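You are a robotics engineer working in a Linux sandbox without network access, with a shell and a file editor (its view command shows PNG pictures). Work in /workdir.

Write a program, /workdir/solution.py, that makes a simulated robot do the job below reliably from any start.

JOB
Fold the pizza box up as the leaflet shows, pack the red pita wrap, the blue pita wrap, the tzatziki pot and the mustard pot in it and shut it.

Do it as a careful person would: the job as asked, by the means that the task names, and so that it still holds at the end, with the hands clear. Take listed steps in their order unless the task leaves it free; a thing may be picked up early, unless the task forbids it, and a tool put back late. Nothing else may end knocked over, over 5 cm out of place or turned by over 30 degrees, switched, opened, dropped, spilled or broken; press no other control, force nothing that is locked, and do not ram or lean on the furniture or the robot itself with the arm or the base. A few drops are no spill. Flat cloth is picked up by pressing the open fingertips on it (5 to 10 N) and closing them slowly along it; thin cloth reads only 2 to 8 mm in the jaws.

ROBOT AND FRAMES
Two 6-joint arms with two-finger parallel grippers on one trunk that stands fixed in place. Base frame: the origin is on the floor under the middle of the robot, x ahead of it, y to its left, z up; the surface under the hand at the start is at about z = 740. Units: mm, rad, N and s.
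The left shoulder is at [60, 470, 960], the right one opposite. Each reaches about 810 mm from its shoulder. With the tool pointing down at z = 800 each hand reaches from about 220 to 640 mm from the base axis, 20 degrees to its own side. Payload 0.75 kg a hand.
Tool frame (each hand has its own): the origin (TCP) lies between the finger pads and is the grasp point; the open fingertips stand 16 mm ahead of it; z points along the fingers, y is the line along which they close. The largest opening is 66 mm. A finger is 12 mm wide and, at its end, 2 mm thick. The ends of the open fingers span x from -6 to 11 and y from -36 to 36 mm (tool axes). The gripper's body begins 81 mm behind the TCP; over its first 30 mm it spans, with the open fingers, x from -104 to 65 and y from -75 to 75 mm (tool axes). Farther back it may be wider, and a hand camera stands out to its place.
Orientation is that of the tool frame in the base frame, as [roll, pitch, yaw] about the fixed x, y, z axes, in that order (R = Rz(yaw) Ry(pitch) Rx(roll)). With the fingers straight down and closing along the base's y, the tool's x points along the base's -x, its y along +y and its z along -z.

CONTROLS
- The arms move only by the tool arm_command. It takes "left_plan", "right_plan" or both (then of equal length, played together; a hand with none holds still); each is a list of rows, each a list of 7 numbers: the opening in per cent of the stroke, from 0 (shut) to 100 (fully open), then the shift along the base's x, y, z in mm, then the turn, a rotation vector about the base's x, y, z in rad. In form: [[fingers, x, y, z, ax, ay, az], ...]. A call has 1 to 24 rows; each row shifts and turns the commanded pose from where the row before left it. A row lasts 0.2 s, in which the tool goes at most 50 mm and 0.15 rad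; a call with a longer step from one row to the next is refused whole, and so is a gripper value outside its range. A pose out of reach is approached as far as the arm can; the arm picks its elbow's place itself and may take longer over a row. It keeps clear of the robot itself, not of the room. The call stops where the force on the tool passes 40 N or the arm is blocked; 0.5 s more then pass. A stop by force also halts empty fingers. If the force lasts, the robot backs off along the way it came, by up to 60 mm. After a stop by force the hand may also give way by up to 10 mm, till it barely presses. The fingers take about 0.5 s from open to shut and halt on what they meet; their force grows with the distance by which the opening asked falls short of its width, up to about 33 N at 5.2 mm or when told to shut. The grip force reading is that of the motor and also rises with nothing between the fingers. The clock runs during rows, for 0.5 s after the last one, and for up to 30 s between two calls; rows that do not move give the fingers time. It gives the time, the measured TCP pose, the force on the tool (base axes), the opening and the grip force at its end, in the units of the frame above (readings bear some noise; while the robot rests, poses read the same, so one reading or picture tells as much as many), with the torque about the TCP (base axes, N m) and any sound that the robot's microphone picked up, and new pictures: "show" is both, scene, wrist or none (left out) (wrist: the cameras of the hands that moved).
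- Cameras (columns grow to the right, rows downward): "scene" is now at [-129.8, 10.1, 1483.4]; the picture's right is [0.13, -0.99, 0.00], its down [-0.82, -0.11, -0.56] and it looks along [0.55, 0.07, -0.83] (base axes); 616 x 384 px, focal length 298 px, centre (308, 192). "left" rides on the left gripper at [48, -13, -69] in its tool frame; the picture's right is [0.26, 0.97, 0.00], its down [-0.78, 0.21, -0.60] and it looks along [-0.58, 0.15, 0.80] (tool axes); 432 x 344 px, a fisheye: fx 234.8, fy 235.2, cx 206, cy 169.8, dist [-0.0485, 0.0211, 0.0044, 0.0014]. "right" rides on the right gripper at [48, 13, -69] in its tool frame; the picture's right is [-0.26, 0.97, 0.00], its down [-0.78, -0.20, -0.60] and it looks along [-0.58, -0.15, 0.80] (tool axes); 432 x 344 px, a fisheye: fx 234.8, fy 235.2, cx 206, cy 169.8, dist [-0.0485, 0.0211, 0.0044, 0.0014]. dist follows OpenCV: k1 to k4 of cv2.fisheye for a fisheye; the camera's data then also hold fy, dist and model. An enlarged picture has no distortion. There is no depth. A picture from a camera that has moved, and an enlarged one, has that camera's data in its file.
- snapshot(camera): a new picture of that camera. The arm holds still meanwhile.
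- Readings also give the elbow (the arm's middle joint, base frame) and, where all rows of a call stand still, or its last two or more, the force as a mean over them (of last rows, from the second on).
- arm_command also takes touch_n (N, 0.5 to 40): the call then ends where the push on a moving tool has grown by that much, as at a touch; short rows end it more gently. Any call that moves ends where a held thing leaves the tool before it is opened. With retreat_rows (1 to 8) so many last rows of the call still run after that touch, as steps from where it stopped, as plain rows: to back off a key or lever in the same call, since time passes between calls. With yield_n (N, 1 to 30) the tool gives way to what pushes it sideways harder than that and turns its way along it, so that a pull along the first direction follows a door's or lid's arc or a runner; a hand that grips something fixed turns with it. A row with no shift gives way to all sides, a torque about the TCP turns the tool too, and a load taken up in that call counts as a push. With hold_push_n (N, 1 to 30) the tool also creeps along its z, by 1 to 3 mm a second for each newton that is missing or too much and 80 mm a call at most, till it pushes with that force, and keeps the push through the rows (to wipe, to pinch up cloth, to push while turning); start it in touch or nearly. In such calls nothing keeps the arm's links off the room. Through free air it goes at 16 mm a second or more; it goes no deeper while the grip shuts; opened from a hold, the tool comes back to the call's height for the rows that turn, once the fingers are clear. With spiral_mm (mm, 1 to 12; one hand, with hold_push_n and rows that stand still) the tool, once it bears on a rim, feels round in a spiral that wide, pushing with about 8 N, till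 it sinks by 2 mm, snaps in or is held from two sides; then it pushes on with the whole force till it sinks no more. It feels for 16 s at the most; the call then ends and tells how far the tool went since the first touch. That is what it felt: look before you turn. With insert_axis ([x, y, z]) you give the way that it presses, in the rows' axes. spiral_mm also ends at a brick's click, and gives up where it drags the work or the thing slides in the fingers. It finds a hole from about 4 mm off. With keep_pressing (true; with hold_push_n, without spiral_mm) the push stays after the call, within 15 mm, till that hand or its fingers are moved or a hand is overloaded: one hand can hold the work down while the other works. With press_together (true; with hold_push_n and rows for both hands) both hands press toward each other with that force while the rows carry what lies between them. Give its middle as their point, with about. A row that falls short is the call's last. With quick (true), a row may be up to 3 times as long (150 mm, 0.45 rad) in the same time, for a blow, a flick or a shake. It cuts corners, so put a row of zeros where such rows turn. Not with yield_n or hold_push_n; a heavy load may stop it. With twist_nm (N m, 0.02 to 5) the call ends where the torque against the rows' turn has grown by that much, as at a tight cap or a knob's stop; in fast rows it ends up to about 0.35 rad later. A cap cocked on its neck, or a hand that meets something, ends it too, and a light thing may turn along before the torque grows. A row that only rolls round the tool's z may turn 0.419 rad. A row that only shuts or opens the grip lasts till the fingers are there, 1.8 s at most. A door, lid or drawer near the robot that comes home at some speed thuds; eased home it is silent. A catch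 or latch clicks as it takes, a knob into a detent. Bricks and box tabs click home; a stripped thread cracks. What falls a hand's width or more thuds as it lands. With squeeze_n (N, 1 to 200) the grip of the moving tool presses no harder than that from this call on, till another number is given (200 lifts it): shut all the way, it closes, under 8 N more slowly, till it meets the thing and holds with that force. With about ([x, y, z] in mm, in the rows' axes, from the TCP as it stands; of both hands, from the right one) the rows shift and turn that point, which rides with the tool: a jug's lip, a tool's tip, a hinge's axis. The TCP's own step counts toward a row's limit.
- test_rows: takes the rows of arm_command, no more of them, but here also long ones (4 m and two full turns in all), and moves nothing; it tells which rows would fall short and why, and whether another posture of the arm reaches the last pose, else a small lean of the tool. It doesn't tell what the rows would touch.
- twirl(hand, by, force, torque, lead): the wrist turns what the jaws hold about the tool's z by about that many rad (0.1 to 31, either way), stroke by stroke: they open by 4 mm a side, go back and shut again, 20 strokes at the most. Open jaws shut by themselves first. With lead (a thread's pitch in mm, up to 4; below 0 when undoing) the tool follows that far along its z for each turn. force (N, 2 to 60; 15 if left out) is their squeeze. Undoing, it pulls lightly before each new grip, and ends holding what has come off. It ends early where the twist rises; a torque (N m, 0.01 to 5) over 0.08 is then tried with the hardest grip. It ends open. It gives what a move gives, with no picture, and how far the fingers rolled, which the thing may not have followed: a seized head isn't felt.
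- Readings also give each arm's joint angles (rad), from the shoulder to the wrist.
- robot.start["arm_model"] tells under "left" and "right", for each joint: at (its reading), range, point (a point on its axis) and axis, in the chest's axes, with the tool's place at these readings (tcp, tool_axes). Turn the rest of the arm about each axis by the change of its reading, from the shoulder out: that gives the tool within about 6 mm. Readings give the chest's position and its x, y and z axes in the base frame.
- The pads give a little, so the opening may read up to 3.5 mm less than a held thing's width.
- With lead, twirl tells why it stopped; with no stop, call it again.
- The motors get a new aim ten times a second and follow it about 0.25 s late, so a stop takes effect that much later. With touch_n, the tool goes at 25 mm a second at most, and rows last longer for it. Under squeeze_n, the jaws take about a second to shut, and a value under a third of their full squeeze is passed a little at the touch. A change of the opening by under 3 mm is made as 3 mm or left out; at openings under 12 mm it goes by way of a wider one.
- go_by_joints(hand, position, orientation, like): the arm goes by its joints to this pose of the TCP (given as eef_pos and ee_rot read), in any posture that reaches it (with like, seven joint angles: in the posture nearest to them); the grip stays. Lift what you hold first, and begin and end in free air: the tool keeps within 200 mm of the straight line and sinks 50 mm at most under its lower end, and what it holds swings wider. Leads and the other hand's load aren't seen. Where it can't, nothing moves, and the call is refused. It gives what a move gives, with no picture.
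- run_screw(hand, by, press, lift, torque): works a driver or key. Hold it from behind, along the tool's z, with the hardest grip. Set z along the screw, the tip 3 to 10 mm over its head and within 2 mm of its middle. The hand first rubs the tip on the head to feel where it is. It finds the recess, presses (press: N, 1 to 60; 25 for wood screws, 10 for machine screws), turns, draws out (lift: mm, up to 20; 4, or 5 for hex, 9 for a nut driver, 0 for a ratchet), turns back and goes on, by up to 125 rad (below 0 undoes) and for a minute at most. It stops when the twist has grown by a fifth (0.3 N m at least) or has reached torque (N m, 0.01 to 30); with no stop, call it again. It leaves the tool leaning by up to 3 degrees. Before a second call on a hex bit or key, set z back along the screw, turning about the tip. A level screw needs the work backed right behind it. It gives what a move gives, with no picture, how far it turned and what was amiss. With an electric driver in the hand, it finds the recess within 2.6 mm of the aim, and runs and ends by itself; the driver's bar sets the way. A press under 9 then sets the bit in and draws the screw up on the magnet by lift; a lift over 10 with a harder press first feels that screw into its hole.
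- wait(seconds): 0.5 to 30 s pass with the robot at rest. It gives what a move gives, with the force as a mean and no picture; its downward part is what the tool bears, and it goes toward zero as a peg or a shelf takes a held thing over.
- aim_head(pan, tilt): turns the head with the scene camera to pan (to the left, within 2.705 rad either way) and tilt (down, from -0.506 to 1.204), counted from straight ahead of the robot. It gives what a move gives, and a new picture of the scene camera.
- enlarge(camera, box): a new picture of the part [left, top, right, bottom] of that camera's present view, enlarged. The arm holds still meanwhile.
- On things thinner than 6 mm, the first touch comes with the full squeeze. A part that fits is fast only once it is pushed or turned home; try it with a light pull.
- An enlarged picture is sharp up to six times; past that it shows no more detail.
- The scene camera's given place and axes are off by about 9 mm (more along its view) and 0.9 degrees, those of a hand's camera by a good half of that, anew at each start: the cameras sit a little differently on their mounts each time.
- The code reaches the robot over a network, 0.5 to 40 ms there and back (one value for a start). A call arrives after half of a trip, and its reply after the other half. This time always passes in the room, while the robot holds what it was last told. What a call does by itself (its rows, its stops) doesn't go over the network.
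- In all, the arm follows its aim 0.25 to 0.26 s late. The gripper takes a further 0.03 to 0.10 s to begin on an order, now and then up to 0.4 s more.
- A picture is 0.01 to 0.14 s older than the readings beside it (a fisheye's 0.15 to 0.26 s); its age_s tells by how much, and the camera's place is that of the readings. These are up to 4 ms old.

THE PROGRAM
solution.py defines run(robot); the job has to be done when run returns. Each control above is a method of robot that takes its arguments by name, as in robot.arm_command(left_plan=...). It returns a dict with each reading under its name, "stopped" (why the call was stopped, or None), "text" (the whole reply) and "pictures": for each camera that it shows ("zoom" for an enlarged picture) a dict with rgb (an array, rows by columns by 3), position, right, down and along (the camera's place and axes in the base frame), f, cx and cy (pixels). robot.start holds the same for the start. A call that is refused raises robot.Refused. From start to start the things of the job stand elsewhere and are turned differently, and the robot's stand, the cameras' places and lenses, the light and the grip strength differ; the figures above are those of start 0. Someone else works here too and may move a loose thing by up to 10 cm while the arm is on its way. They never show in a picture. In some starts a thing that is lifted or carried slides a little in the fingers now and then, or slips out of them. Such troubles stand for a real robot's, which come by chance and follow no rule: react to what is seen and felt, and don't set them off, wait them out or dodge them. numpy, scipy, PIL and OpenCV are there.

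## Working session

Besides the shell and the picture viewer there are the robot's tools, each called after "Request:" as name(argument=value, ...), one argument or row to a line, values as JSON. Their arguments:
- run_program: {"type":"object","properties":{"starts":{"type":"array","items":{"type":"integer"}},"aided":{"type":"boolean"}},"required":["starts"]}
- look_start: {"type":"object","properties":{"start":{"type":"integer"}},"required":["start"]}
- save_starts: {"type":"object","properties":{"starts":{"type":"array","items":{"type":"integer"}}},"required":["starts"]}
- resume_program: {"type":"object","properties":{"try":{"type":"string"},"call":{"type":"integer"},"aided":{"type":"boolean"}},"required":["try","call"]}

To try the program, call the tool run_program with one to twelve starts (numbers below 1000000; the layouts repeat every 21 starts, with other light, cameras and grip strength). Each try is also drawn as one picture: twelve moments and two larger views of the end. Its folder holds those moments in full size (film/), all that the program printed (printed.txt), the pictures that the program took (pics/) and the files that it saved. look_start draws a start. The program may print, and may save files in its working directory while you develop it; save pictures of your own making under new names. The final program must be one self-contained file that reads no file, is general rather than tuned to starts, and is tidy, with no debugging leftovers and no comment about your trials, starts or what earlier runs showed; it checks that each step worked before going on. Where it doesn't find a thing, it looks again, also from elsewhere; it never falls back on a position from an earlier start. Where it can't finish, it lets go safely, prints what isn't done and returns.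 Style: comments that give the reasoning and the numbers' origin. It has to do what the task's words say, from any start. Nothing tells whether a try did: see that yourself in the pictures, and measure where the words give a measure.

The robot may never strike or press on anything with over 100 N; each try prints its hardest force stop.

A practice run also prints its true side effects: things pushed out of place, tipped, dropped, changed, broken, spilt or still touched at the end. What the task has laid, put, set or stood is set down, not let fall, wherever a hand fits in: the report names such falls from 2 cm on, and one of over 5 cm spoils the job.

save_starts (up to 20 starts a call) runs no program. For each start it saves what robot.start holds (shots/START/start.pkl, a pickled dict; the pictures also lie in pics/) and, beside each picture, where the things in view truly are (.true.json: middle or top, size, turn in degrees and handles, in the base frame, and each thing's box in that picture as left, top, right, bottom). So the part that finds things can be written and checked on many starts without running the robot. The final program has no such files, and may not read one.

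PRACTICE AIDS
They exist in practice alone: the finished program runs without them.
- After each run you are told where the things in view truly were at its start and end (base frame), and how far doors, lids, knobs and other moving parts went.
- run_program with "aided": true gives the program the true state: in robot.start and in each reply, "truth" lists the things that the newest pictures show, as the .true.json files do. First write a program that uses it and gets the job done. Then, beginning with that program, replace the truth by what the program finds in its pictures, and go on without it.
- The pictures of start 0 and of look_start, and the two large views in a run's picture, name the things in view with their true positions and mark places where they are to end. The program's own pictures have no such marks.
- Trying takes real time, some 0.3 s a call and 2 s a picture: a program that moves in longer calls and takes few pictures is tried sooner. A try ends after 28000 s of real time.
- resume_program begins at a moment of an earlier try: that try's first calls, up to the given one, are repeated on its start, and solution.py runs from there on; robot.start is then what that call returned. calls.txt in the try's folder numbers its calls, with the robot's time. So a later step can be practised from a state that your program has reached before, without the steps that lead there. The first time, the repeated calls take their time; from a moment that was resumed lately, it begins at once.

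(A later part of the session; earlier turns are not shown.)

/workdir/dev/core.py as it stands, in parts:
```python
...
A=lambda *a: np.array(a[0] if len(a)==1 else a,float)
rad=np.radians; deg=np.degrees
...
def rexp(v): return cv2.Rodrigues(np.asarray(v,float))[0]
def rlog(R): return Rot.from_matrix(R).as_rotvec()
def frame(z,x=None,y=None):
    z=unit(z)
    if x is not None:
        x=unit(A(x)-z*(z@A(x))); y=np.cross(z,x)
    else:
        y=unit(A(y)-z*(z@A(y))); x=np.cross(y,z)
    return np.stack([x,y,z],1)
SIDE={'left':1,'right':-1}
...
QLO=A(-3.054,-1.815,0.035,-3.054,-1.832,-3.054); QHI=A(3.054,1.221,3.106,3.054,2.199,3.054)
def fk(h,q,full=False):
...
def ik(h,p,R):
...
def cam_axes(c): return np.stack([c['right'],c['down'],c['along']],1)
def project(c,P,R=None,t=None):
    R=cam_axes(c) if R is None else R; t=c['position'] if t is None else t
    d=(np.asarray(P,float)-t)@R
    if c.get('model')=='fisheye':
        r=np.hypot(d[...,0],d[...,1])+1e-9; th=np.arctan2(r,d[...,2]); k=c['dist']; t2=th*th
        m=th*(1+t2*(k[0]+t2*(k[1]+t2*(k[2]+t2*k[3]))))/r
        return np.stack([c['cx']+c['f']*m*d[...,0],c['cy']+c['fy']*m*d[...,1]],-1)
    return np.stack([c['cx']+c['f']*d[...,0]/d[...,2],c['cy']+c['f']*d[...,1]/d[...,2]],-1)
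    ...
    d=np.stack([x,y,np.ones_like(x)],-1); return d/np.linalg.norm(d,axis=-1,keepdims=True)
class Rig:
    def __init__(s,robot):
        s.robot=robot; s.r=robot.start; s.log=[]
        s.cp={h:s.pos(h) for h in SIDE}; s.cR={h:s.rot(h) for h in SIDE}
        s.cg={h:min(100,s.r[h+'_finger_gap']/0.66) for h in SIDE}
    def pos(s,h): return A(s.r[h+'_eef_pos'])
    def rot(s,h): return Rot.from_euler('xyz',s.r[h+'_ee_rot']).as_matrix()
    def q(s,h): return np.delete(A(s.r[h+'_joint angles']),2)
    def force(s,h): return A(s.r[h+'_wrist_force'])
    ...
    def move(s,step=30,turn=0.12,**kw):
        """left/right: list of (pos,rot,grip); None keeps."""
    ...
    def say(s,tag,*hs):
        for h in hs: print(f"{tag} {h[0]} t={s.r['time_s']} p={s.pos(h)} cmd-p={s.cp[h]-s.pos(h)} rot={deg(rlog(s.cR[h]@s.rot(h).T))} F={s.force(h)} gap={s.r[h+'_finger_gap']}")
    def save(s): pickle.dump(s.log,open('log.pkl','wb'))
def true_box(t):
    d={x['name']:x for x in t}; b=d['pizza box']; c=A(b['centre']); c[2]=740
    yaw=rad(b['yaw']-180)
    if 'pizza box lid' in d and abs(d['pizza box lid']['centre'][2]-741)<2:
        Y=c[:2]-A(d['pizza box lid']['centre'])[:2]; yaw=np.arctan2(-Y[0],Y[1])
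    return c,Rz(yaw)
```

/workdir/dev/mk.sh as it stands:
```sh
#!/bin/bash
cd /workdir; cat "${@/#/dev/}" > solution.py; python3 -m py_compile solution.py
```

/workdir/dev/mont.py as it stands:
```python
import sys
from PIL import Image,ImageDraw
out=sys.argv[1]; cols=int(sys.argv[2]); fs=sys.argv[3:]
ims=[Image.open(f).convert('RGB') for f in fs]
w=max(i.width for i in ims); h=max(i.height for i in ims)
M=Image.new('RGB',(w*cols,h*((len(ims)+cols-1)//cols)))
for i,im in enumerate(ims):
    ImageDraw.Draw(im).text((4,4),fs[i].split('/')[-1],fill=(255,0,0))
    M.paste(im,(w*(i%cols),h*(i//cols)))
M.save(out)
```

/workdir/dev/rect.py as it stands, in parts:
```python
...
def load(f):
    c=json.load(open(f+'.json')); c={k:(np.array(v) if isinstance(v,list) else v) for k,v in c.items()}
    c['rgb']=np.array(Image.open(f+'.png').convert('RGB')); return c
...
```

View /workdir/v/a.png

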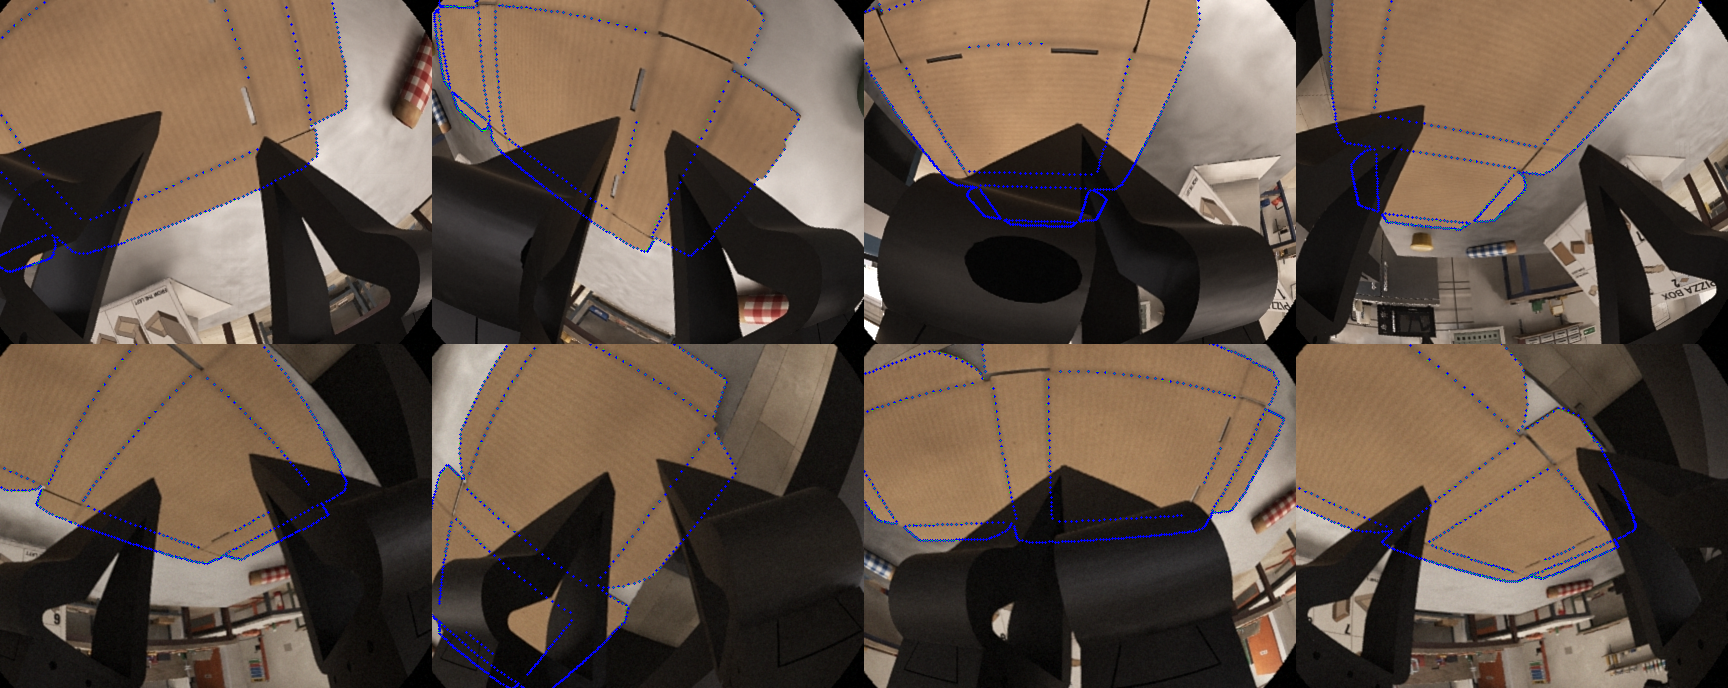

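```bash
cd /workdir/dev; cat > cal1.py <<'E'
from fit0 import *
from scipy.optimize import least_squares
data=pickle.load(open('cal.pkl','rb'))
np.set_printoptions(precision=2)
def grav(h,q):
    p,R,J,(p0,p1,p2)=fk(h,q,True); ax=J[3:].T; pt=[p0,p0,p1,p2,p2,p2]
    ms=[((p0+p1)/2,.8,2),((p1+p2)/2,.8,4),(p2+(p-p2)*.45+R[:,0]*-8,.8,6)]
    return A([sum(m*9.81*np.cross(x-pt[i],[0,0,-1])@ax[i] for x,m,k in ms if i<k)/1000 for i in range(6)])
for mode in [0,1]:
  for st in data:
    for h in SIDE:
        D=[d for d in data[st] if d[0]==h and d[3]['rms']<.6 and d[3]['sd'][:3].max()<2.5]
        def pred(x,d):
            _,r,c,f,Bw=d; q=np.delete(A(r[h+'_joint angles']),2); p=A(r[h+'_eef_pos']); R=Rot.from_euler('xyz',r[h+'_ee_rot']).as_matrix()
            J=fk(h,q,True)[2]; dq=rad(x[:6]+mode*x[12:18]*grav(h,q)); e=J@dq
            cl=R.T@(c['position']-p); cR=R.T@cam_axes(c)
            p=p+e[:3]; R=rexp(e[3:])@R
            return p+R@(cl+x[6:9])+A(x[18],x[19],0),R@rexp(rad(x[9:12]))@cR
        def res(x):
            o=[]
            for d in D:
                t,R=pred(x,d); f=d[3]; Pw=f['P']@d[4][1].T+d[4][0]
                o.append(((project(d[2],Pw,R,t)-f['U'])*f['N']).sum(1)[np.abs(f['r'])<1]/4)
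            return np.r_[np.concatenate(o),x[:6]/3,x[6:9]/3,x[9:12]/.5,x[12:18]/A(1,1,1,2,2,2),x[18:]/1]
        s=least_squares(res,np.zeros(20),loss='soft_l1'); x=s.x
        E=[]
        for d in D:
            t,R=pred(x,d); f=d[3]; tip=d[2]['position']; pl=cam_axes(d[2]).T@(A(d[1][h+'_eef_pos'])-tip)
            E.append(np.r_[t+R@pl-f['t']-f['R']@pl,deg(rlog(R@f['R'].T))])
        print(mode,st,h[0],len(D),'off',x[:6],'cam',x[6:12],'g',x[13:17],'rms',np.sqrt((A(E)**2).mean(0)))
E
python3 cal1.py
```

```text
0 17 l 16 off [-1.08 -0.09 -0.    3.89  0.13 -0.15] cam [-3.91  0.04  4.64 -0.   -0.03 -0.  ] g [-0.  0. -0. -0.] rms [1.11 0.88 0.64 0.26 0.29 0.2 ]
0 17 r 16 off [-0.57  0.05 -0.52  1.75  1.04 -1.37] cam [-2.3   0.17  0.97  0.11 -0.04 -0.09] g [ 0. -0.  0.  0.] rms [0.74 0.9  1.13 0.23 0.25 0.18]
0 4 l 16 off [ 0.05 -0.2   0.56 -0.54  0.01  1.47] cam [-4.11 -1.48 -6.88 -0.24  0.    0.01] g [ 0.  0. -0.  0.] rms [1.08 1.43 0.75 0.19 0.39 0.21]
0 4 r 16 off [ 0.05  0.14 -0.35 -0.14 -1.25  0.32] cam [ 2.   -0.28  0.26 -0.07 -0.86  0.05] g [-0. -0. -0.  0.] rms [0.46 0.78 0.55 0.15 0.16 0.1 ]
0 25 l 16 off [ 0.02 -0.17  0.53 -0.56  0.02  1.53] cam [ 1.85 -2.64 -7.75 -0.37 -0.33  0.  ] g [ 0.  0. -0.  0.] rms [1.02 1.11 0.58 0.17 0.38 0.18]
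0 25 r 16 off [ 0.06  0.13 -0.39 -0.19 -1.23  0.37] cam [ 2.72 -2.67  0.26 -0.4  -0.51  0.1 ] g [ 0.  0. -0.  0.] rms [0.55 0.78 0.6  0.16 0.17 0.09]
1 17 l 16 off [-1.15  0.48  0.02  3.95  0.28 -0.23] cam [-3.63 -0.15  3.25 -0.02 -0.05  0.04] g [-0.01 -0.17 -0.65 -0.08] rms [1.2  0.83 0.63 0.23 0.32 0.19]
1 17 r 16 off [-0.56  0.   -0.58  1.75  1.02 -1.37] cam [-2.35  0.1   1.32  0.12 -0.04 -0.09] g [-0.01  0.04  0.13  0.04] rms [0.74 0.9  1.14 0.24 0.26 0.18]
1 4 l 16 off [-0.1  -0.17  1.04 -0.5   0.07  1.29] cam [-3.95 -1.85 -7.09 -0.24 -0.02  0.02] g [ 0.02 -0.24 -0.57  0.46] rms [1.18 1.38 0.74 0.2  0.39 0.19]
1 4 r 16 off [ 0.14  0.17  0.04 -0.02 -1.19  0.33] cam [ 2.47 -0.65 -0.09 -0.08 -0.93  0.05] g [-0.01 -0.09  0.24 -0.25] rms [0.45 0.71 0.55 0.16 0.15 0.13]
1 25 l 16 off [-0.11  0.06  0.66 -0.56  0.1   1.41] cam [ 1.93 -2.82 -7.99 -0.37 -0.35  0.01] g [-0.   -0.14 -0.37  0.29] rms [1.06 1.12 0.52 0.18 0.37 0.18]
1 25 r 16 off [ 0.15  0.25 -0.04 -0.08 -1.16  0.4 ] cam [ 3.12 -3.01 -0.12 -0.42 -0.58  0.09] g [-0.01 -0.09  0.19 -0.24] rms [0.47 0.75 0.62 0.17 0.15 0.11]
```

```bash
cd /workdir/dev; cat > fr.py <<'E'
from core import *
np.set_printoptions(precision=2)
for st in [17,4]:
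  log=pickle.load(open(f'/workdir/runs/005_start{st}/log.pkl','rb'))
  for h in SIDE:
    DQ=[];TAU=[]
    for e in log:
        r=e['r']
        if h not in r.get('pictures',{}): continue
        q=np.delete(A(r[h+'_joint angles']),2); qc=ik(h,e['cp'][h],e['cR'][h])
        if qc is None or np.abs(qc-q).max()>.15: continue
        J=fk(h,q,True)[2]; w=np.r_[A(r[h+'_wrist_force'])/1000,A(r[h+'_wrist_torque'])]
        DQ.append(qc-q); TAU.append(-J.T@w)
    DQ=A(DQ);TAU=A(TAU)
    print(st,h,len(DQ))
    K=[np.polyfit(DQ[:,i],TAU[:,i],1) for i in range(6)]
    print(' K',A(K)[:,0],'b',A(K)[:,1],'res',A([np.std(np.polyval(K[i],DQ[:,i])-TAU[:,i]) for i in range(6)]))
    if st==17 and h=='left':
        for i in range(6): print('  ',np.sort(deg(DQ[:,i])))
E
python3 fr.py
```

```text
17 left 16
 K [17.52 -4.15 35.33  1.98 -0.42  0.21] b [-0.02 -0.28  0.14  0.04 -0.21 -0.  ] res [0.41 0.45 1.49 0.13 0.95 0.03]
   [-0.62 -0.46 -0.27 -0.09  0.05  0.07  0.22  0.22  0.3   0.37  0.37  0.51  0.58  0.6   0.77  0.81]
   [-1.55 -1.47 -1.16 -0.99 -0.43 -0.35 -0.13 -0.1  -0.06  0.21  0.43  1.1   1.11  1.19  1.24  1.64]
   [-2.33 -1.93 -1.76 -1.56 -1.47 -1.38 -1.12 -0.88 -0.56 -0.53 -0.39 -0.29 -0.13  0.06  0.21  0.68]
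   [-2.33 -1.53 -1.31 -1.31 -1.06 -1.05 -0.84 -0.84 -0.77 -0.53 -0.37 -0.16  0.2   0.46  0.5   2.9 ]
   [-1.94 -1.93 -1.57 -1.14 -0.52 -0.47 -0.41 -0.35 -0.32  0.47  0.69  0.74  0.83  0.94  1.17  1.47]
   [-2.97 -0.49 -0.48 -0.25  0.15  0.18  0.27  0.4   0.49  0.61  0.8   0.83  0.95  1.33  2.32  2.43]
17 right 16
 K [ 10.52  -2.69  57.72  -0.26 -18.26   0.19] b [-0.2  -0.07  0.9  -0.    0.   -0.01] res [0.33 0.41 1.05 0.14 0.95 0.03]
4 left 16
 K [23.07  4.12 51.77  0.7   3.69 -0.26] b [-0.09 -0.19 -0.2  -0.04 -0.21  0.  ] res [0.35 0.49 1.45 0.14 0.86 0.03]
4 right 4
 K [ 25.42  -3.9   42.61   2.05 -38.02  -0.17] b [-0.29 -0.28  0.45  0.11 -0.32  0.  ] res [0.21 0.17 0.99 0.11 0.53 0.01]
```

```bash
cd /workdir; cat >> dev/core.py <<'E'
import builtins
_out=[]
def print(*a,**k):
    s=' '.join(str(x) for x in a)
    try:
        import __main__
        if getattr(__main__,'__file__','').startswith('/workdir/dev') or __name__=='core': return builtins.print(s)
    except Exception: pass
    with open('out.txt','a') as f: f.write(s+'\n')
E
cat > dev/e2.py <<'E'
def run(robot):
    g=Rig(robot)
    D=frame([0,0,-1],x=[-1,0,0])
    P={'left':(A(400,200,830),D),'right':(A(430,-100,830),frame([0.4,0.4,-1],x=[-1,-1,0]))}
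    g.move(**{h:(*P[h],0) for h in P},step=40)
    q0={h:ik(h,*P[h]) for h in P}
    for a in [1,2,3,4,3,2,1,0,-1,-2,-3,-4,-3,-2,-1,0,1,2,3,4,0]:
        d=rad(a*A(.4,.8,-1,1,1,1))
        g.move(**{h:(*fk(h,q0[h]+d),0) for h in P},step=5,turn=.02)
        print(a,*[f'{deg(q0[h]+d-g.q(h)).round(2).tolist()} {g.force(h)}' for h in P])
    h='left'
    g.move(left=(A(400,150,800),D,0))
    for z in list(range(785,715,-5))+list(range(720,790,10)):
        g.move(left=(A(400,150,z),D,0),step=3); g.say(f'z{z}',h)
        if g.r['stopped']: break
    g.move(left=(A(400,150,800),D,0))
    r=g.move(left=(A(400,150,700),D,0),step=5,touch_n=5); g.say('touch',h); print(r['text'])
    g.move(left=[(None,None,None)]*3); g.say('still',h)
    g.move(left=(g.cp[h]+A(0,0,50),D,0),step=10); g.say('up50',h)
    print(robot.test_rows(left_plan=[[0,0,0,0,0,0,0],[0,500,0,0,0,0,0]]))
    g.save()
E
dev/mk.sh core.py e2.py
```

```text
(no output)
```

Request:
run_program(
  starts=[4],
)

```text
start 4: the program ran to its end; ended at 45 s after 41 calls; force stops 1, the hardest at 40 N; side effects: none; picture: runs/006_start4/film.png
truly, at the start (base frame, mm): pizza box middle [421.0, 130.0, 741.0], turned 180.0 degrees; red pita wrap middle [511.0, 491.0, 757.0], turned 43.0 degrees; pizza box inside top [421.0, 128.0, 743.0], turned 180.0 degrees; blue pita wrap middle [507.0, -371.0, 757.0], turned -161.0 degrees; tzatziki pot middle [343.0, 400.0, 756.0], turned -138.0 degrees; mustard pot middle [379.0, -352.0, 756.0], turned -132.0 degrees; pizza box right back ear middle [294.0, 0.0, 741.0], turned to 0.0 degrees (shut 90.0, open 0.0); pizza box back wall middle [420.0, -2.0, 741.0], turned to -0.0 degrees (shut 90.0, open 0.0); pizza box right lid wing middle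 [303.0, -130.0, 741.0], turned to 0.0 degrees (shut 90.0, open 0.0); pizza box lid middle [419.0, -128.0, 741.0], turned to 0.0 degrees (shut 90.0, open 0.0); pizza box right side middle [295.0, 130.0, 741.0], turned to 0.0 degrees (shut 90.0, open 0.0); pizza box left back ear middle [546.0, -2.0, 741.0], turned to 0.0 degrees (shut 90.0, open 0.0); pizza box left lid wing middle [536.0, -132.0, 741.0], turned to 0.0 degrees (shut 90.0, open 0.0); pizza box right front ear middle [296.0, 263.0, 741.0], turned to -0.0 degrees (shut 90.0, open 0.0); pizza box lid flap middle [418.0, -249.0, 741.0], turned to 0.0 degrees (shut 90.0, open 0.0); pizza box front wall middle [422.0, 261.0, 741.0], turned to -0.0 degrees (shut 90.0, open 0.0)
truly, at the end (base frame, mm): pizza box middle [428.0, 123.0, 741.0], turned 180.0 degrees; red pita wrap middle [511.0, 491.0, 757.0], turned 43.0 degrees; pizza box inside top [428.0, 121.0, 743.0], turned 180.0 degrees; blue pita wrap middle [507.0, -371.0, 757.0], turned -161.0 degrees; tzatziki pot middle [343.0, 400.0, 756.0], turned -138.0 degrees; mustard pot middle [379.0, -352.0, 756.0], turned -132.0 degrees; pizza box lid middle [426.0, -135.0, 741.0], turned to -0.0 degrees (shut 90.0, open 0.0); pizza box right side middle [301.0, 123.0, 742.0], turned to 0.1 degrees (shut 90.0, open 0.0); pizza box front wall middle [428.0, 254.0, 742.0], turned to 0.1 degrees (shut 90.0, open 0.0); pizza box back wall middle [427.0, -9.0, 741.0], turned to 0.0 degrees (shut 90.0, open 0.0); pizza box wall top middle [429.0, 282.0, 742.0], turned to -0.0 degrees (shut 90.0, open 0.0); pizza box right lid wing middle [309.0, -137.0, 742.0], turned to 0.0 degrees (shut 90.0, open 0.0); pizza box left lid wing middle [542.0, -139.0, 742.0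], turned to 0.0 degrees (shut 90.0, open 0.0); pizza box right front ear middle [302.0, 256.0, 742.0], turned to 0.1 degrees (shut 90.0, open 0.0); pizza box left side middle [554.0, 122.0, 742.0], turned to 0.1 degrees (shut 90.0, open 0.0); pizza box inner wall middle [429.0, 309.0, 742.0], turned to -0.0 degrees (shut 90.0, open 0.0)
truly, parts that move: pizza box right back ear turns from 90 (shut) to 0 (open) degrees: 0 at the start, 0 to 0.1 on the way, 0.1 at the end; pizza box back wall turns from 90 (shut) to 0 (open) degrees: -0 at the start, -0 to 0.1 on the way, 0 at the end; pizza box right lid wing turns from 90 (shut) to 0 (open) degrees: 0 at the start, 0 to 0 on the way, 0 at the end; pizza box lid turns from 90 (shut) to 0 (open) degrees: 0 at the start, -0.1 to 0 on the way, -0 at the end; pizza box right side turns from 90 (shut) to 0 (open) degrees: 0 at the start, 0 to 0.1 on the way, 0.1 at the end; pizza box left back ear turns from 90 (shut) to 0 (open) degrees: 0 at the start, 0 to 0 on the way, 0 at the end; pizza box left lid wing turns from 90 (shut) to 0 (open) degrees: 0 at the start, 0 to 0 on the way, 0 at the end; pizza box right front ear turns from 90 (shut) to 0 (open) degrees: -0 at the start, -0 to 0.1 on the way, 0.1 at the end
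```

```bash
cd /workdir; cat runs/006_start4/out.txt | cut -c1-900 | grep -v '^right_\|^chest\|^head\|^left_[ej]'
```

```text
1 [0.06, 1.1, -1.44, 0.48, 0.72, -0.02] [-4.6  3.6  0. ] [0.71, 1.29, -1.03, -4.21, -0.22, 4.32] [-3.7 -4.   0.2]
2 [0.18, 0.92, -1.13, 0.28, 0.41, 0.17] [-3.9  3.5  0.7] [0.71, 1.4, -1.34, -3.39, 0.09, 4.01] [-3.3 -3.9  1.2]
3 [0.06, 1.09, -1.55, 0.59, 0.83, 0.03] [-3.8  3.7  0.3] [0.59, 1.4, -1.37, -2.67, 0.06, 3.29] [-4.4 -3.7  0.9]
4 [0.06, 0.92, -1.24, 0.22, 0.4, 0.17] [-4.3  3.6  0.2] [0.59, 1.28, -1.16, -2.82, -0.25, 3.2] [-3.8 -4.4  1. ]
3 [-0.22, 0.12, -0.46, -0.21, 0.14, 0.03] [ 2.3 -1.8  0.3] [0.31, 0.48, -0.16, -3.19, -0.74, 3.17] [2.3 2.6 0.7]
2 [-0.22, -0.68, -0.44, -0.12, 0.12, -0.23] [ 3.4 -2.9  0.6] [0.48, -0.32, -0.14, -4.19, -0.94, 4.01] [ 4.2  4.  -0.3]
1 [-0.16, -1.08, -0.76, -0.2, 0.55, -0.02] [ 4.9 -5.1 -2.1] [0.42, -0.95, -0.17, -4.1, -0.85, 4.09] [ 4.   3.9 -2.2]
0 [-0.05, -1.19, -0.62, -0.4, 0.24, 0.07] [ 4.3 -4.3 -2.3] [0.42, -1.12, 0.03, -4.01, -0.93, 3.9] [ 4.2  3.8 -2.1]
-1 [-0.05, -1.19, -0.65, -0.48, 0.21, 0.27] [ 4.3 -3.7 -2.3] [0.48, -1.11, 0.17, -4.9, -1.01, 5.02] [ 3.7  4.1 -2.8]
-2 [-0.05, -1.07, -0.62, -0.28, 0.3, -0.04] [ 5.  -4.  -1.7] [0.48, -1.11, 0.08, -5.38, -0.81, 5.68] [ 4.4  4.2 -2.7]
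-3 [-0.05, -1.07, -0.54, -0.19, 0.22, -0.07] [ 5.5 -3.9 -2.1] [0.31, -0.99, 0.05, -4.72, -0.95, 4.91] [ 3.7  4.4 -1.9]
-4 [-0.04, -1.18, -0.45, -0.1, 0.02, -0.04] [ 4.4 -3.4 -1.7] [0.31, -1.05, 0.25, -4.8, -1.21, 5.0] [ 3.8  4.3 -2.4]
-3 [0.36, -0.38, -1.45, -0.19, 0.62, 0.68] [-2.   1.7 -1.8] [0.71, -0.25, -0.75, -5.58, -0.61, 6.28] [-1.3 -1.7 -2.2]
-2 [0.24, 0.42, -1.42, 0.18, 0.82, 0.36] [-2.7  2.2 -1. ] [0.71, 0.55, -0.84, -4.58, -0.41, 4.82] [-3.4 -2.7 -1.1]
-1 [0.24, 1.22, -1.62, -0.03, 0.9, 0.15] [-4.4  4.3  0.8] [0.71, 1.18, -0.86, -3.69, -0.61, 3.93] [-3.9 -4.3  1.1]
0 [0.24, 1.1, -1.42, 0.11, 0.75, 0.35] [-4.2  3.7  0.7] [0.71, 1.18, -0.94, -3.9, -0.36, 4.41] [-3.9 -4.7  0.3]
1 [0.18, 1.1, -1.56, 0.31, 0.84, 0.15] [-4.2  3.4 -0.7] [0.59, 1.29, -1.03, -3.3, -0.45, 3.81] [-4.3 -4.4  1.5]
2 [0.06, 1.09, -1.53, 0.28, 0.81, -0.17] [-4.   4.1  0.6] [0.71, 1.29, -1.05, -3.67, -0.25, 4.29] [-3.5 -4.3  0.6]
3 [0.18, 1.09, -1.44, 0.42, 0.72, -0.03] [-3.6  3.7  1.4] [0.71, 1.28, -1.25, -3.02, -0.11, 3.57] [-4.4 -4.6  0.4]
4 [0.18, 1.03, -1.35, 0.22, 0.63, 0.05] [-3.9  3.5  0.9] [0.48, 1.4, -1.22, -2.59, -0.14, 2.8] [-3.9 -3.7  0.4]
0 [-0.16, -1.31, -0.33, -0.17, 0.01, 0.07] [ 4.3 -4.5 -2.2] [0.31, -0.94, -0.03, -4.18, -1.05, 4.18] [ 4.1  4.1 -1.1]
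z785 l t=25.8 p=[397.7 153.1 789.1] cmd-p=[ 2.3 -3.1 -4.1] rot=[ 0.2  0.1 -0. ] F=[-0.8  1.5  1.9] gap=0.0
z780 l t=26.8 p=[397.8 152.5 784.3] cmd-p=[ 2.2 -2.5 -4.3] rot=[ 0.2  0.1 -0. ] F=[-1.5  0.7  2.2] gap=0.0
z775 l t=27.7 p=[398.  152.7 778.8] cmd-p=[ 2.  -2.7 -3.8] rot=[ 0.2  0.2 -0. ] F=[-1.3  1.   2.2] gap=0.0
z770 l t=28.7 p=[398.1 152.3 774. ] cmd-p=[ 1.9 -2.3 -4. ] rot=[ 0.2  0.2 -0. ] F=[-0.2  1.8  2.5] gap=0.0
z765 l t=29.6 p=[398.4 152.  768.7] cmd-p=[ 1.6 -2.  -3.7] rot=[ 0.2  0.2 -0. ] F=[-1.1 -0.1  2. ] gap=0.0
z760 l t=30.6 p=[398.7 151.6 764.6] cmd-p=[ 1.3 -1.6 -4.6] rot=[ 0.3  0.3 -0. ] F=[-0.2  1.   1.9] gap=0.0
z755 l t=31.5 p=[398.6 151.8 759.7] cmd-p=[ 1.4 -1.8 -4.7] rot=[0.3 0.3 0.1] F=[-0.8  0.2  1.5] gap=0.0
z750 l t=32.4 p=[398.9 151.5 758.9] cmd-p=[ 1.1 -1.5 -8.9] rot=[0.4 0.4 0.1] F=[-2.9  2.9 12.8] gap=0.0
z745 l t=33.4 p=[399.8 151.  758.6] cmd-p=[  0.2  -1.  -13.6] rot=[0.6 0.6 0.1] F=[-5.2  5.3 20.9] gap=0.0
z740 l t=34.3 p=[400.9 149.9 758.7] cmd-p=[ -0.9   0.1 -18.7] rot=[0.9 1.  0.1] F=[-6.8  5.8 25.9] gap=0.0
z735 l t=35.3 p=[401.9 148.5 758.8] cmd-p=[ -1.9   1.5 -23.8] rot=[1.2 1.3 0.1] F=[-8.6  9.7 30. ] gap=0.0
z730 l t=36.2 p=[403.2 147.3 758.8] cmd-p=[ -3.2   2.7 -28.8] rot=[1.5 1.6 0.2] F=[-11.3  11.8  33.1] gap=0.0
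STOP stopped in row 2 (left hand): the force on the tool passed its limit at 40 N (the readings are from after the stop); the commanded pose is now the measured one
z725 l t=37.3 p=[405.4 145.2 759.1] cmd-p=[ -5.4   4.8 -34.1] rot=[2.1 2.2 0. ] F=[-6.3  6.8 25. ] gap=1.9
STOP stopped in row 19 (left hand): the force on the tool changed by as much as was asked; the commanded pose now lies on the row's line, as far along as the tool got
touch l t=42.7 p=[407.8 143.1 759.4] cmd-p=[ -7.8   6.9 -59.4] rot=[2.3 2.6 0.1] F=[-0.6  1.9  1.9] gap=0.0
time_s: 42.7
left_wrist_force: [-0.6, 1.9, 1.9]
left_wrist_torque: [-0.08, -0.18, 0.01]
left_finger_gap: 0.0
left_grip_force: 0.3
left joints allow a turn about the tool's z of: [3.665, -2.269]
stops so far: 1, the hardest at 40 N
stopped in row 19 (left hand): the force on the tool changed by as much as was asked; the commanded pose now lies on the row's line, as far along as the tool got
still l t=43.9 p=[407.7 143.1 759.5] cmd-p=[ -7.7   6.9 -59.5] rot=[2.3 2.5 0.1] F=[-1.2  1.2  0.5] gap=0.0
up50 l t=45.4 p=[403.8 146.9 794.3] cmd-p=[ -3.8   3.1 -44.3] rot=[ 1.   1.1 -0. ] F=[-0.4 -0.1 -3.8] gap=0.0
{'stopped': None, 'text': 'left hand would fall short: row 2 (row 2: joint 2 at its end (1 is at the shoulder); short by 329.0 mm and 0.0 rad; no clear posture reaches the last pose from here)', 'left hand would fall short': 'row 2 (row 2: joint 2 at its end (1 is at the shoulder); short by 329.0 mm and 0.0 rad; no clear posture reaches the last pose from here)', 'pictures': {}}
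```

```bash
cd /workdir/dev; cat > fr2.py <<'E'
from core import *
np.set_printoptions(precision=2)
def grav(h,q):
    p,R,J,(p0,p1,p2)=fk(h,q,True); ax=J[3:].T; pt=[p0,p0,p1,p2,p2,p2]
    ms=[((p0+p1)/2,.8,2),((p1+p2)/2,.8,4),(p2+(p-p2)*.4,.8,6)]
    return A([sum(m*9.81*np.cross(x-pt[i],[0,0,-1])@ax[i] for x,m,k in ms if i<k)/1000 for i in range(6)]), 9.81*np.cross(-R[:,0]*.01,[0,0,-1])@ax[5]
for st in [17,4]:
  log=pickle.load(open(f'/workdir/runs/005_start{st}/log.pkl','rb'))
  for h in SIDE:
    DQ=[];S=[];G=[]
    for k,e in enumerate(log):
        r=e['r']
        if h not in r.get('pictures',{}): continue
        q=np.delete(A(r[h+'_joint angles']),2); qc=ik(h,e['cp'][h],e['cR'][h])
        if qc is None or np.abs(qc-q).max()>.15: continue
        row=A(log[k-1]['kw'][h+'_plan'][-1]); qp=ik(h,e['cp'][h]-row[1:4],rexp(-row[4:])@e['cR'][h])
        g,g6=grav(h,q); g[5]=g6
        DQ.append(deg(qc-q)); S.append(np.tanh(deg(qc-qp)/.5)); G.append(g)
    DQ=A(DQ);S=A(S);G=A(G)
    if len(DQ)<8: continue
    print(st,h,len(DQ))
    for i in range(6):
        M=np.c_[S[:,i],G[:,i],np.ones(len(S))]; x=np.linalg.lstsq(M,DQ[:,i],rcond=None)[0]
        print('  ',i,x,'res',np.std(M@x-DQ[:,i]).round(2),'G range',G[:,i].min().round(2),G[:,i].max().round(2))
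E
python3 fr2.py
```

```text
17 left 16
   0 [0.24 0.   0.18] res 0.36 G range 0.0 0.0
   1 [ 1.09 -0.32  1.91] res 0.44 G range 4.61 8.63
   2 [ 0.41  0.6  -2.49] res 0.74 G range 2.32 3.35
   3 [ 0.03 -0.03 -0.5 ] res 1.14 G range -0.2 0.14
   4 [-0.07 -1.76 -0.14] res 1.05 G range -0.16 0.26
   5 [  0.13 -26.42   0.72] res 0.97 G range -0.03 0.06
17 right 16
   0 [0.04 0.   0.42] res 0.37 G range 0.0 0.0
   1 [ 1.12 -0.19  1.31] res 0.51 G range 4.9 8.87
   2 [ 0.75  0.24 -1.47] res 0.8 G range 2.34 3.6
   3 [-1.03 -4.1  -1.36] res 1.26 G range -0.23 0.19
   4 [ 0.25 -0.72 -0.1 ] res 1.09 G range -0.14 0.29
   5 [ -0.7  -22.15   1.15] res 1.07 G range -0.03 0.06
4 left 16
   0 [0.25 0.   0.14] res 0.28 G range 0.0 0.0
   1 [ 0.93 -0.22  0.92] res 0.39 G range 3.14 8.44
   2 [ 0.09 -0.17  0.36] res 0.51 G range 2.21 3.3
   3 [ 0.21 -2.35 -0.72] res 0.75 G range -0.19 0.14
   4 [-0.12 -0.62 -0.38] res 0.85 G range -0.18 0.22
   5 [  0.15 -20.88   0.5 ] res 0.84 G range -0.03 0.06
```

```bash
cd /workdir; python3 - <<'E'
s=open('dev/core.py').read()
a=s.index('class Rig:'); b=s.index('def true_box')
new='''PLAY=rad(A(.15,1.05,.45,0,0,0))
class Rig:
    def __init__(s,robot,off=None):
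        s.robot=robot; s.r=robot.start; s.log=[]; s.truth={}
        s.off=off or {h:np.zeros(6) for h in SIDE}
        s.play={h:np.zeros(6) for h in SIDE}; s.des={}
        s.cg={h:min(100,s.r[h+'_finger_gap']/0.66) for h in SIDE}
        s.scene=s.r.get('pictures',{}).get('scene'); s.note(s.r)
        for h in SIDE: s.sync(h)
    def note(s,r):
        for x in r.get('truth') or []: s.truth[x['name'].replace('pizza box ','')]=dict(x,t=s.r['time_s'])
    def q(s,h): return np.delete(A(s.r[h+'_joint angles']),2)
    def pose(s,h):
        p=A(s.r[h+'_eef_pos']); R=Rot.from_euler('xyz',s.r[h+'_ee_rot']).as_matrix()
        q=s.q(h); p0,R0=fk(h,q); p1,R1=fk(h,q+s.off[h])
        return p+p1-p0,R1@R0.T@R
    def sync(s,h): s.des[h]=s.pose(h)
    def force(s,h): return A(s.r[h+'_wrist_force'])
    def call(s,name,**kw):
        r=getattr(s.robot,name)(**kw)
        if 'left_eef_pos' in r: s.r=r
        if 'scene' in r.get('pictures',{}): s.scene=r['pictures']['scene']
        s.note(r)
        s.log.append(dict(name=name,kw=kw,r=r,des=dict(s.des),last={k:v for k,v in s.r.items() if k!='pictures'}))
        return r
    def rows(s,paths,step,turn):
        rows={h:[] for h in paths}
        for i in range(max(len(p) for p in paths.values())):
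            seg={}
            for h,pa in paths.items():
                p,R,g=pa[min(i,len(pa)-1)]; p0,R0=s.des[h]
                p=p0 if p is None else A(p); R=R0 if R is None else R; s.cg[h]=s.cg[h] if g is None else g
                seg[h]=(p0,R0,p-p0,rlog(R@R0.T)); s.des[h]=(p,R)
            n=max(1,*[int(np.ceil(max(np.linalg.norm(d)/step,np.linalg.norm(w)/turn)-1e-6)) for _,_,d,w in seg.values()])
            for h,(p0,R0,d,w) in seg.items():
                q=ik(h,p0,R0); c=fk(h,q-s.off[h]+PLAY*s.play[h])
                for k in range(1,n+1):
                    q1=ik(h,p0+d*k/n,rexp(w*k/n)@R0)
                    if q1 is None or (q1<QLO).any() or (q1>QHI).any() or np.abs(q1-q).max()>1.2: raise ValueError(f'{h} unreachable {p0+d*k/n} {None if q1 is None else deg(q1)}')
                    s.play[h]=np.clip(s.play[h]+(q1-q)/rad(.1),-1,1); q=q1
                    c1=fk(h,q-s.off[h]+PLAY*s.play[h])
                    rows[h].append([float(s.cg[h]),*map(float,c1[0]-c[0]),*map(float,rlog(c1[1]@c[1].T))]); c=c1
        return rows
    def move(s,step=25,turn=0.1,free=True,**kw):
        paths={h:kw.pop(h) for h in SIDE if h in kw}
        paths={h:(p if isinstance(p,list) else [p]) for h,p in paths.items()}
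        for h in paths:
            if free is True or free==h: 
                d=s.des[h]; s.sync(h)
                p,R,g=paths[h][0]; paths[h][0]=(d[0] if p is None else p,d[1] if R is None else R,g)
        rows=s.rows(paths,step,turn)
        N=len(next(iter(rows.values()))); show=kw.pop('show',None)
        for a in range(0,N,24):
            k={h+'_plan':rows[h][a:a+24] for h in rows}
            if show and a+24>=N: k['show']=show
            r=s.call('arm_command',**k,**kw)
            if r['stopped']:
                print('STOP',r['stopped'][:90])
                for h in paths: s.sync(h)
                break
        return r
    def go(s,n=2,tol=1.5,**kw):
        s.move(**kw); hs=[h for h in SIDE if h in kw]
        for _ in range(n):
            hs=[h for h in hs if np.linalg.norm(s.pose(h)[0]-s.des[h][0])>tol]
            if hs: s.move(step=8,**{h:(None,None,None) for h in hs})
    def zoom(s,P,w):
        if s.scene is None: s.call('snapshot',camera='scene')
        c=s.scene; u,v=project(c,A(P)); hh=w*384/616
        u=np.clip(u,w,616-w); v=np.clip(v,hh,384-hh)
        return s.call('enlarge',camera='scene',box=[int(u-w),int(v-hh),int(u+w),int(v+hh)])['pictures']['zoom']
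    def aim(s,pan,tilt): return s.call('aim_head',pan=pan,tilt=tilt)['pictures']['scene']
    def say(s,tag,*hs,B=None,pt=(0,0,16)):
        for h in hs:
            p,R=s.pose(h); t=p+R@A(pt); d=s.des[h][0]+s.des[h][1]@A(pt)-t; F=s.force(h)
            if B: t=B[1].T@(t-B[0]); d=B[1].T@d; F=B[1].T@F
            print(f"{tag} {h[0]} #{len(s.log)} tip={t} lag={d} r={deg(np.linalg.norm(rlog(s.des[h][1]@R.T))):.1f} F={F} gap={s.r[h+'_finger_gap']}")
    def angles(s,tag=''):
        t=s.r['time_s']; sh=lambda n:''.join(w[0] for w in n.split()[:-1]).upper()+n.split()[-1]
        b=s.truth.get('pizza box')
        print(tag,'|',' '.join(f"{sh(n)}={x['now']:.0f}" for n,x in sorted(s.truth.items()) if 'now' in x and x['t']>=t-.5 and abs(x['now'])>.5),'| box',b and (b['centre'],b['yaw'],b['tilt']))
    def save(s): pickle.dump(s.log,open('log.pkl','wb'))
OFF4={'left':rad(A(0.05,-0.2,0.56,-0.54,0.01,1.47)),'right':rad(A(0.05,0.14,-0.35,-0.14,-1.25,0.32))}
'''
open('dev/core.py','w').write(s[:a]+new+s[b:])
E
cat > dev/e3.py <<'E'
def run(robot):
    g=Rig(robot,OFF4)
    try: job(g)
    finally: g.save()
def job(g):
    B=true_box(g.robot.start['truth']); c,Rb=B
    W=lambda *p:c+Rb@A(p)
    def at(p,R,pt,gr=None): return (W(*p)-R@A(pt),R,gr)
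    g.aim(0.2,0.95)
    TIP=(2.5,0,16)
    RH=frame(Rb@A(.25,.65,-1),x=Rb@A(-.4,-.9,0))
    RL=frame(Rb@A(.15,-.35,-1),y=Rb@A(1,0,0))
    print('q',deg(ik('left',*at((-158,50,0),RL,(2.5,-33,16))[:2])))
    FP=(2.5,-33,16)
    g.move(left=at((-162,50,120),RL,FP,100),right=at((20,-70,120),RH,TIP,0))
    g.go(left=at((-162,50,15),RL,FP,100),right=at((20,-70,15),RH,TIP,0))
    g.say('above','right',B=B,pt=TIP); g.say('above','left',B=B,pt=FP)
    g.move(right=at((20,-70,-6),RH,TIP),step=4); g.say('hold','right',B=B,pt=TIP)
    g.move(left=at((-162,50,-1),RL,FP),step=4,show='wrist'); g.say('down','left',B=B,pt=FP)
    for p in [(-154,50,0),(-150,50,0),(-146,50,0),(-146,50,5),(-145,50,10),(-143,50,16),(-137,50,24),(-125,50,30),(-110,50,35),(-100,50,38)]:
        g.move(left=at(p,RL,FP),step=3,free=False,show='wrist'); g.say(str(p),'left',B=B,pt=FP)
        g.zoom(W(-100,0,20),75); g.angles()
    g.move(left=at((-160,50,60),RL,FP),step=10,free=False,show='wrist')
    for i in range(3):
        g.zoom(W(-100,0,20),75); g.angles('after'); g.call('wait',seconds=5)
E
dev/mk.sh core.py e3.py
```

```text
(no output)
```

Request:
run_program(
  starts=[4],
  aided=true,
)

```text
start 4: the program ran to its end; ended at 43 s after 33 calls; force stops 1, the hardest at 40 N; side effects: pita box is still touched; picture: runs/007_start4/film.png
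truly, at the start (base frame, mm): pizza box middle [421.0, 130.0, 741.0], turned 180.0 degrees; red pita wrap middle [511.0, 491.0, 757.0], turned 43.0 degrees; pizza box inside top [421.0, 128.0, 743.0], turned 180.0 degrees; blue pita wrap middle [507.0, -371.0, 757.0], turned -161.0 degrees; tzatziki pot middle [343.0, 400.0, 756.0], turned -138.0 degrees; mustard pot middle [379.0, -352.0, 756.0], turned -132.0 degrees; pizza box right back ear middle [294.0, 0.0, 741.0], turned to 0.0 degrees (shut 90.0, open 0.0); pizza box back wall middle [420.0, -2.0, 741.0], turned to -0.0 degrees (shut 90.0, open 0.0); pizza box right lid wing middle [303.0, -130.0, 741.0], turned to 0.0 degrees (shut 90.0, open 0.0); pizza box lid middle [419.0, -128.0, 741.0], turned to 0.0 degrees (shut 90.0, open 0.0); pizza box right side middle [295.0, 130.0, 741.0], turned to 0.0 degrees (shut 90.0, open 0.0); pizza box left back ear middle [546.0, -2.0, 741.0], turned to 0.0 degrees (shut 90.0, open 0.0); pizza box left lid wing middle [536.0, -132.0, 741.0], turned to 0.0 degrees (shut 90.0, open 0.0); pizza box right front ear middle [296.0, 263.0, 741.0], turned to -0.0 degrees (shut 90.0, open 0.0); pizza box lid flap middle [418.0, -249.0, 741.0], turned to 0.0 degrees (shut 90.0, open 0.0); pizza box front wall middle [422.0, 261.0, 741.0], turned to -0.0 degrees (shut 90.0, open 0.0)
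truly, at the end (base frame, mm): pizza box middle [425.0, 133.0, 741.0], turned 179.0 degrees; red pita wrap middle [511.0, 491.0, 757.0], turned 43.0 degrees; pizza box inside top [425.0, 132.0, 743.0], turned 179.0 degrees; blue pita wrap middle [507.0, -371.0, 757.0], turned -161.0 degrees; tzatziki pot middle [343.0, 400.0, 756.0], turned -138.0 degrees; mustard pot middle [379.0, -352.0, 756.0], turned -132.0 degrees; pizza box back wall middle [423.0, 2.0, 741.0], turned to 0.0 degrees (shut 90.0, open 0.0); pizza box right side middle [298.0, 135.0, 742.0], turned to 0.0 degrees (shut 90.0, open 0.0); pizza box right front ear middle [300.0, 268.0, 742.0], turned to -0.0 degrees (shut 90.0, open 0.0); pizza box left back ear middle [549.0, 1.0, 742.0], turned to 0.0 degrees (shut 90.0, open 0.0); pizza box left side middle [551.0, 132.0, 742.0], turned to 0.0 degrees (shut 90.0, open 0.0); pizza box right back ear middle [297.0, 4.0, 742.0], turned to 0.0 degrees (shut 90.0, open 0.0); pizza box front wall middle [426.0, 265.0, 741.0], turned to 0.0 degrees (shut 90.0, open 0.0); pizza box lid middle [421.0, -124.0, 741.0], turned to -0.0 degrees (shut 90.0, open 0.0); pizza box wall top middle [427.0, 293.0, 742.0], turned to -0.0 degrees (shut 90.0, open 0.0); pizza box inner wall middle [427.0, 320.0, 741.0], turned to -0.0 degrees (shut 90.0, open 0.0)
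truly, parts that move: pizza box right back ear turns from 90 (shut) to 0 (open) degrees: 0 at the start, 0 to 0 on the way, 0 at the end; pizza box back wall turns from 90 (shut) to 0 (open) degrees: -0 at the start, -0 to -0 on the way, 0 at the end; pizza box right lid wing turns from 90 (shut) to 0 (open) degrees: 0 at the start, 0 to 0 on the way, 0 at the end; pizza box lid turns from 90 (shut) to 0 (open) degrees: 0 at the start, 0 to 0 on the way, -0 at the end; pizza box right side turns from 90 (shut) to 0 (open) degrees: 0 at the start, 0 to 0 on the way, 0 at the end; pizza box left back ear turns from 90 (shut) to 0 (open) degrees: 0 at the start, 0 to 0 on the way, 0 at the end; pizza box left lid wing turns from 90 (shut) to 0 (open) degrees: 0 at the start, 0 to 0 on the way, 0 at the end; pizza box right front ear turns from 90 (shut) to 0 (open) degrees: -0 at the start, -0 to -0 on the way, -0 at the end
```

```bash
cd /workdir; cat > dev/last.sh <<'E'
#!/bin/bash
ls -d /workdir/runs/*/ | sort | tail -1 | sed 's:/$::'
E
chmod +x dev/last.sh; R=$(dev/last.sh); cat $R/out.txt; python3 dev/mont.py v/a.png 3 $(ls $R/pics/*zoom.png | sed -n '3p;6p;10p') $(ls $R/pics/*left.png | sed -n '5p;8p;12p')
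```

```text
q [ 46.7  22.1 131.6  47.1   9.8 -87.8]
above r #4 tip=[ 20.1 -69.5  14.8] lag=[-0.1 -0.5  0.2] r=0.5 F=[-5.1 -6.3  2.4] gap=0.0
above l #4 tip=[-161.2   48.9   15. ] lag=[-0.8  1.1  0. ] r=0.3 F=[-2.2  3.9  2.6] gap=65.9
hold r #5 tip=[ 22.1 -66.6   6.8] lag=[ -2.1  -3.4 -12.8] r=1.1 F=[-5.7 -7.9 10.9] gap=0.0
down l #6 tip=[-162.8   50.3    2.1] lag=[ 0.8 -0.3 -3.1] r=0.4 F=[-0.3  7.6 20.6] gap=65.8
(-154, 50, 0) l #7 tip=[-162.6   50.4    2.1] lag=[ 8.6 -0.4 -2.1] r=0.8 F=[-16.8  12.6  22.8] gap=65.9
 |  | box ([423.0, 133.0, 741.0], 180.0, 0)
(-150, 50, 0) l #9 tip=[-162.5   50.5    2.1] lag=[12.5 -0.5 -2.1] r=1.3 F=[-20.8  14.1  27.9] gap=66.1
 |  | box ([423.0, 133.0, 741.0], 180.0, 0)
STOP stopped in row 2 (left hand): the force on the tool passed its limit at 40 N (the readings
(-146, 50, 0) l #11 tip=[-162.9   50.4    2.1] lag=[0. 0. 0.] r=0.0 F=[-1.8  5.3 11.8] gap=65.9
 |  | box ([424.0, 133.0, 741.0], 180.0, 0)
(-146, 50, 5) l #13 tip=[-149.5   51.4    4.4] lag=[ 3.5 -1.4  0.6] r=0.7 F=[-3.6  2.9  1. ] gap=65.9
 |  | box ([424.0, 133.0, 741.0], 179.0, 0)
(-145, 50, 10) l #15 tip=[-143.7   48.8   13.8] lag=[-1.3  1.2 -3.8] r=0.8 F=[-0.7 -1.9 -3.2] gap=65.9
 |  | box ([425.0, 133.0, 741.0], 179.0, 0)
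(-143, 50, 16) l #17 tip=[-143.4   49.4   18.4] lag=[ 0.4  0.6 -2.4] r=0.6 F=[-0.7 -0.1 -3.4] gap=65.9
 |  | box ([425.0, 133.0, 741.0], 179.0, 0)
(-137, 50, 24) l #19 tip=[-137.5   48.6   26.7] lag=[ 0.5  1.4 -2.7] r=0.6 F=[-1.2 -0.2 -4.2] gap=65.9
 |  | box ([425.0, 133.0, 741.0], 179.0, 0)
(-125, 50, 30) l #21 tip=[-124.7   48.4   33.4] lag=[-0.3  1.6 -3.4] r=0.7 F=[-0.2  0.3 -2.9] gap=65.9
 |  | box ([425.0, 133.0, 741.0], 179.0, 0)
(-110, 50, 35) l #23 tip=[-111.3   48.9   36.7] lag=[ 1.3  1.1 -1.7] r=0.4 F=[-3.2  3.1  0.5] gap=65.9
 |  | box ([425.0, 133.0, 741.0], 179.0, 0)
(-100, 50, 38) l #25 tip=[-101.4   48.8   39. ] lag=[ 1.4  1.2 -1. ] r=0.5 F=[-4.   1.8  0.7] gap=65.9
 |  | box ([425.0, 133.0, 741.0], 179.0, 0)
after |  | box ([425.0, 133.0, 741.0], 179.0, 0)
after |  | box ([425.0, 133.0, 741.0], 179.0, 0)
after |  | box ([425.0, 133.0, 741.0], 179.0, 0)
```

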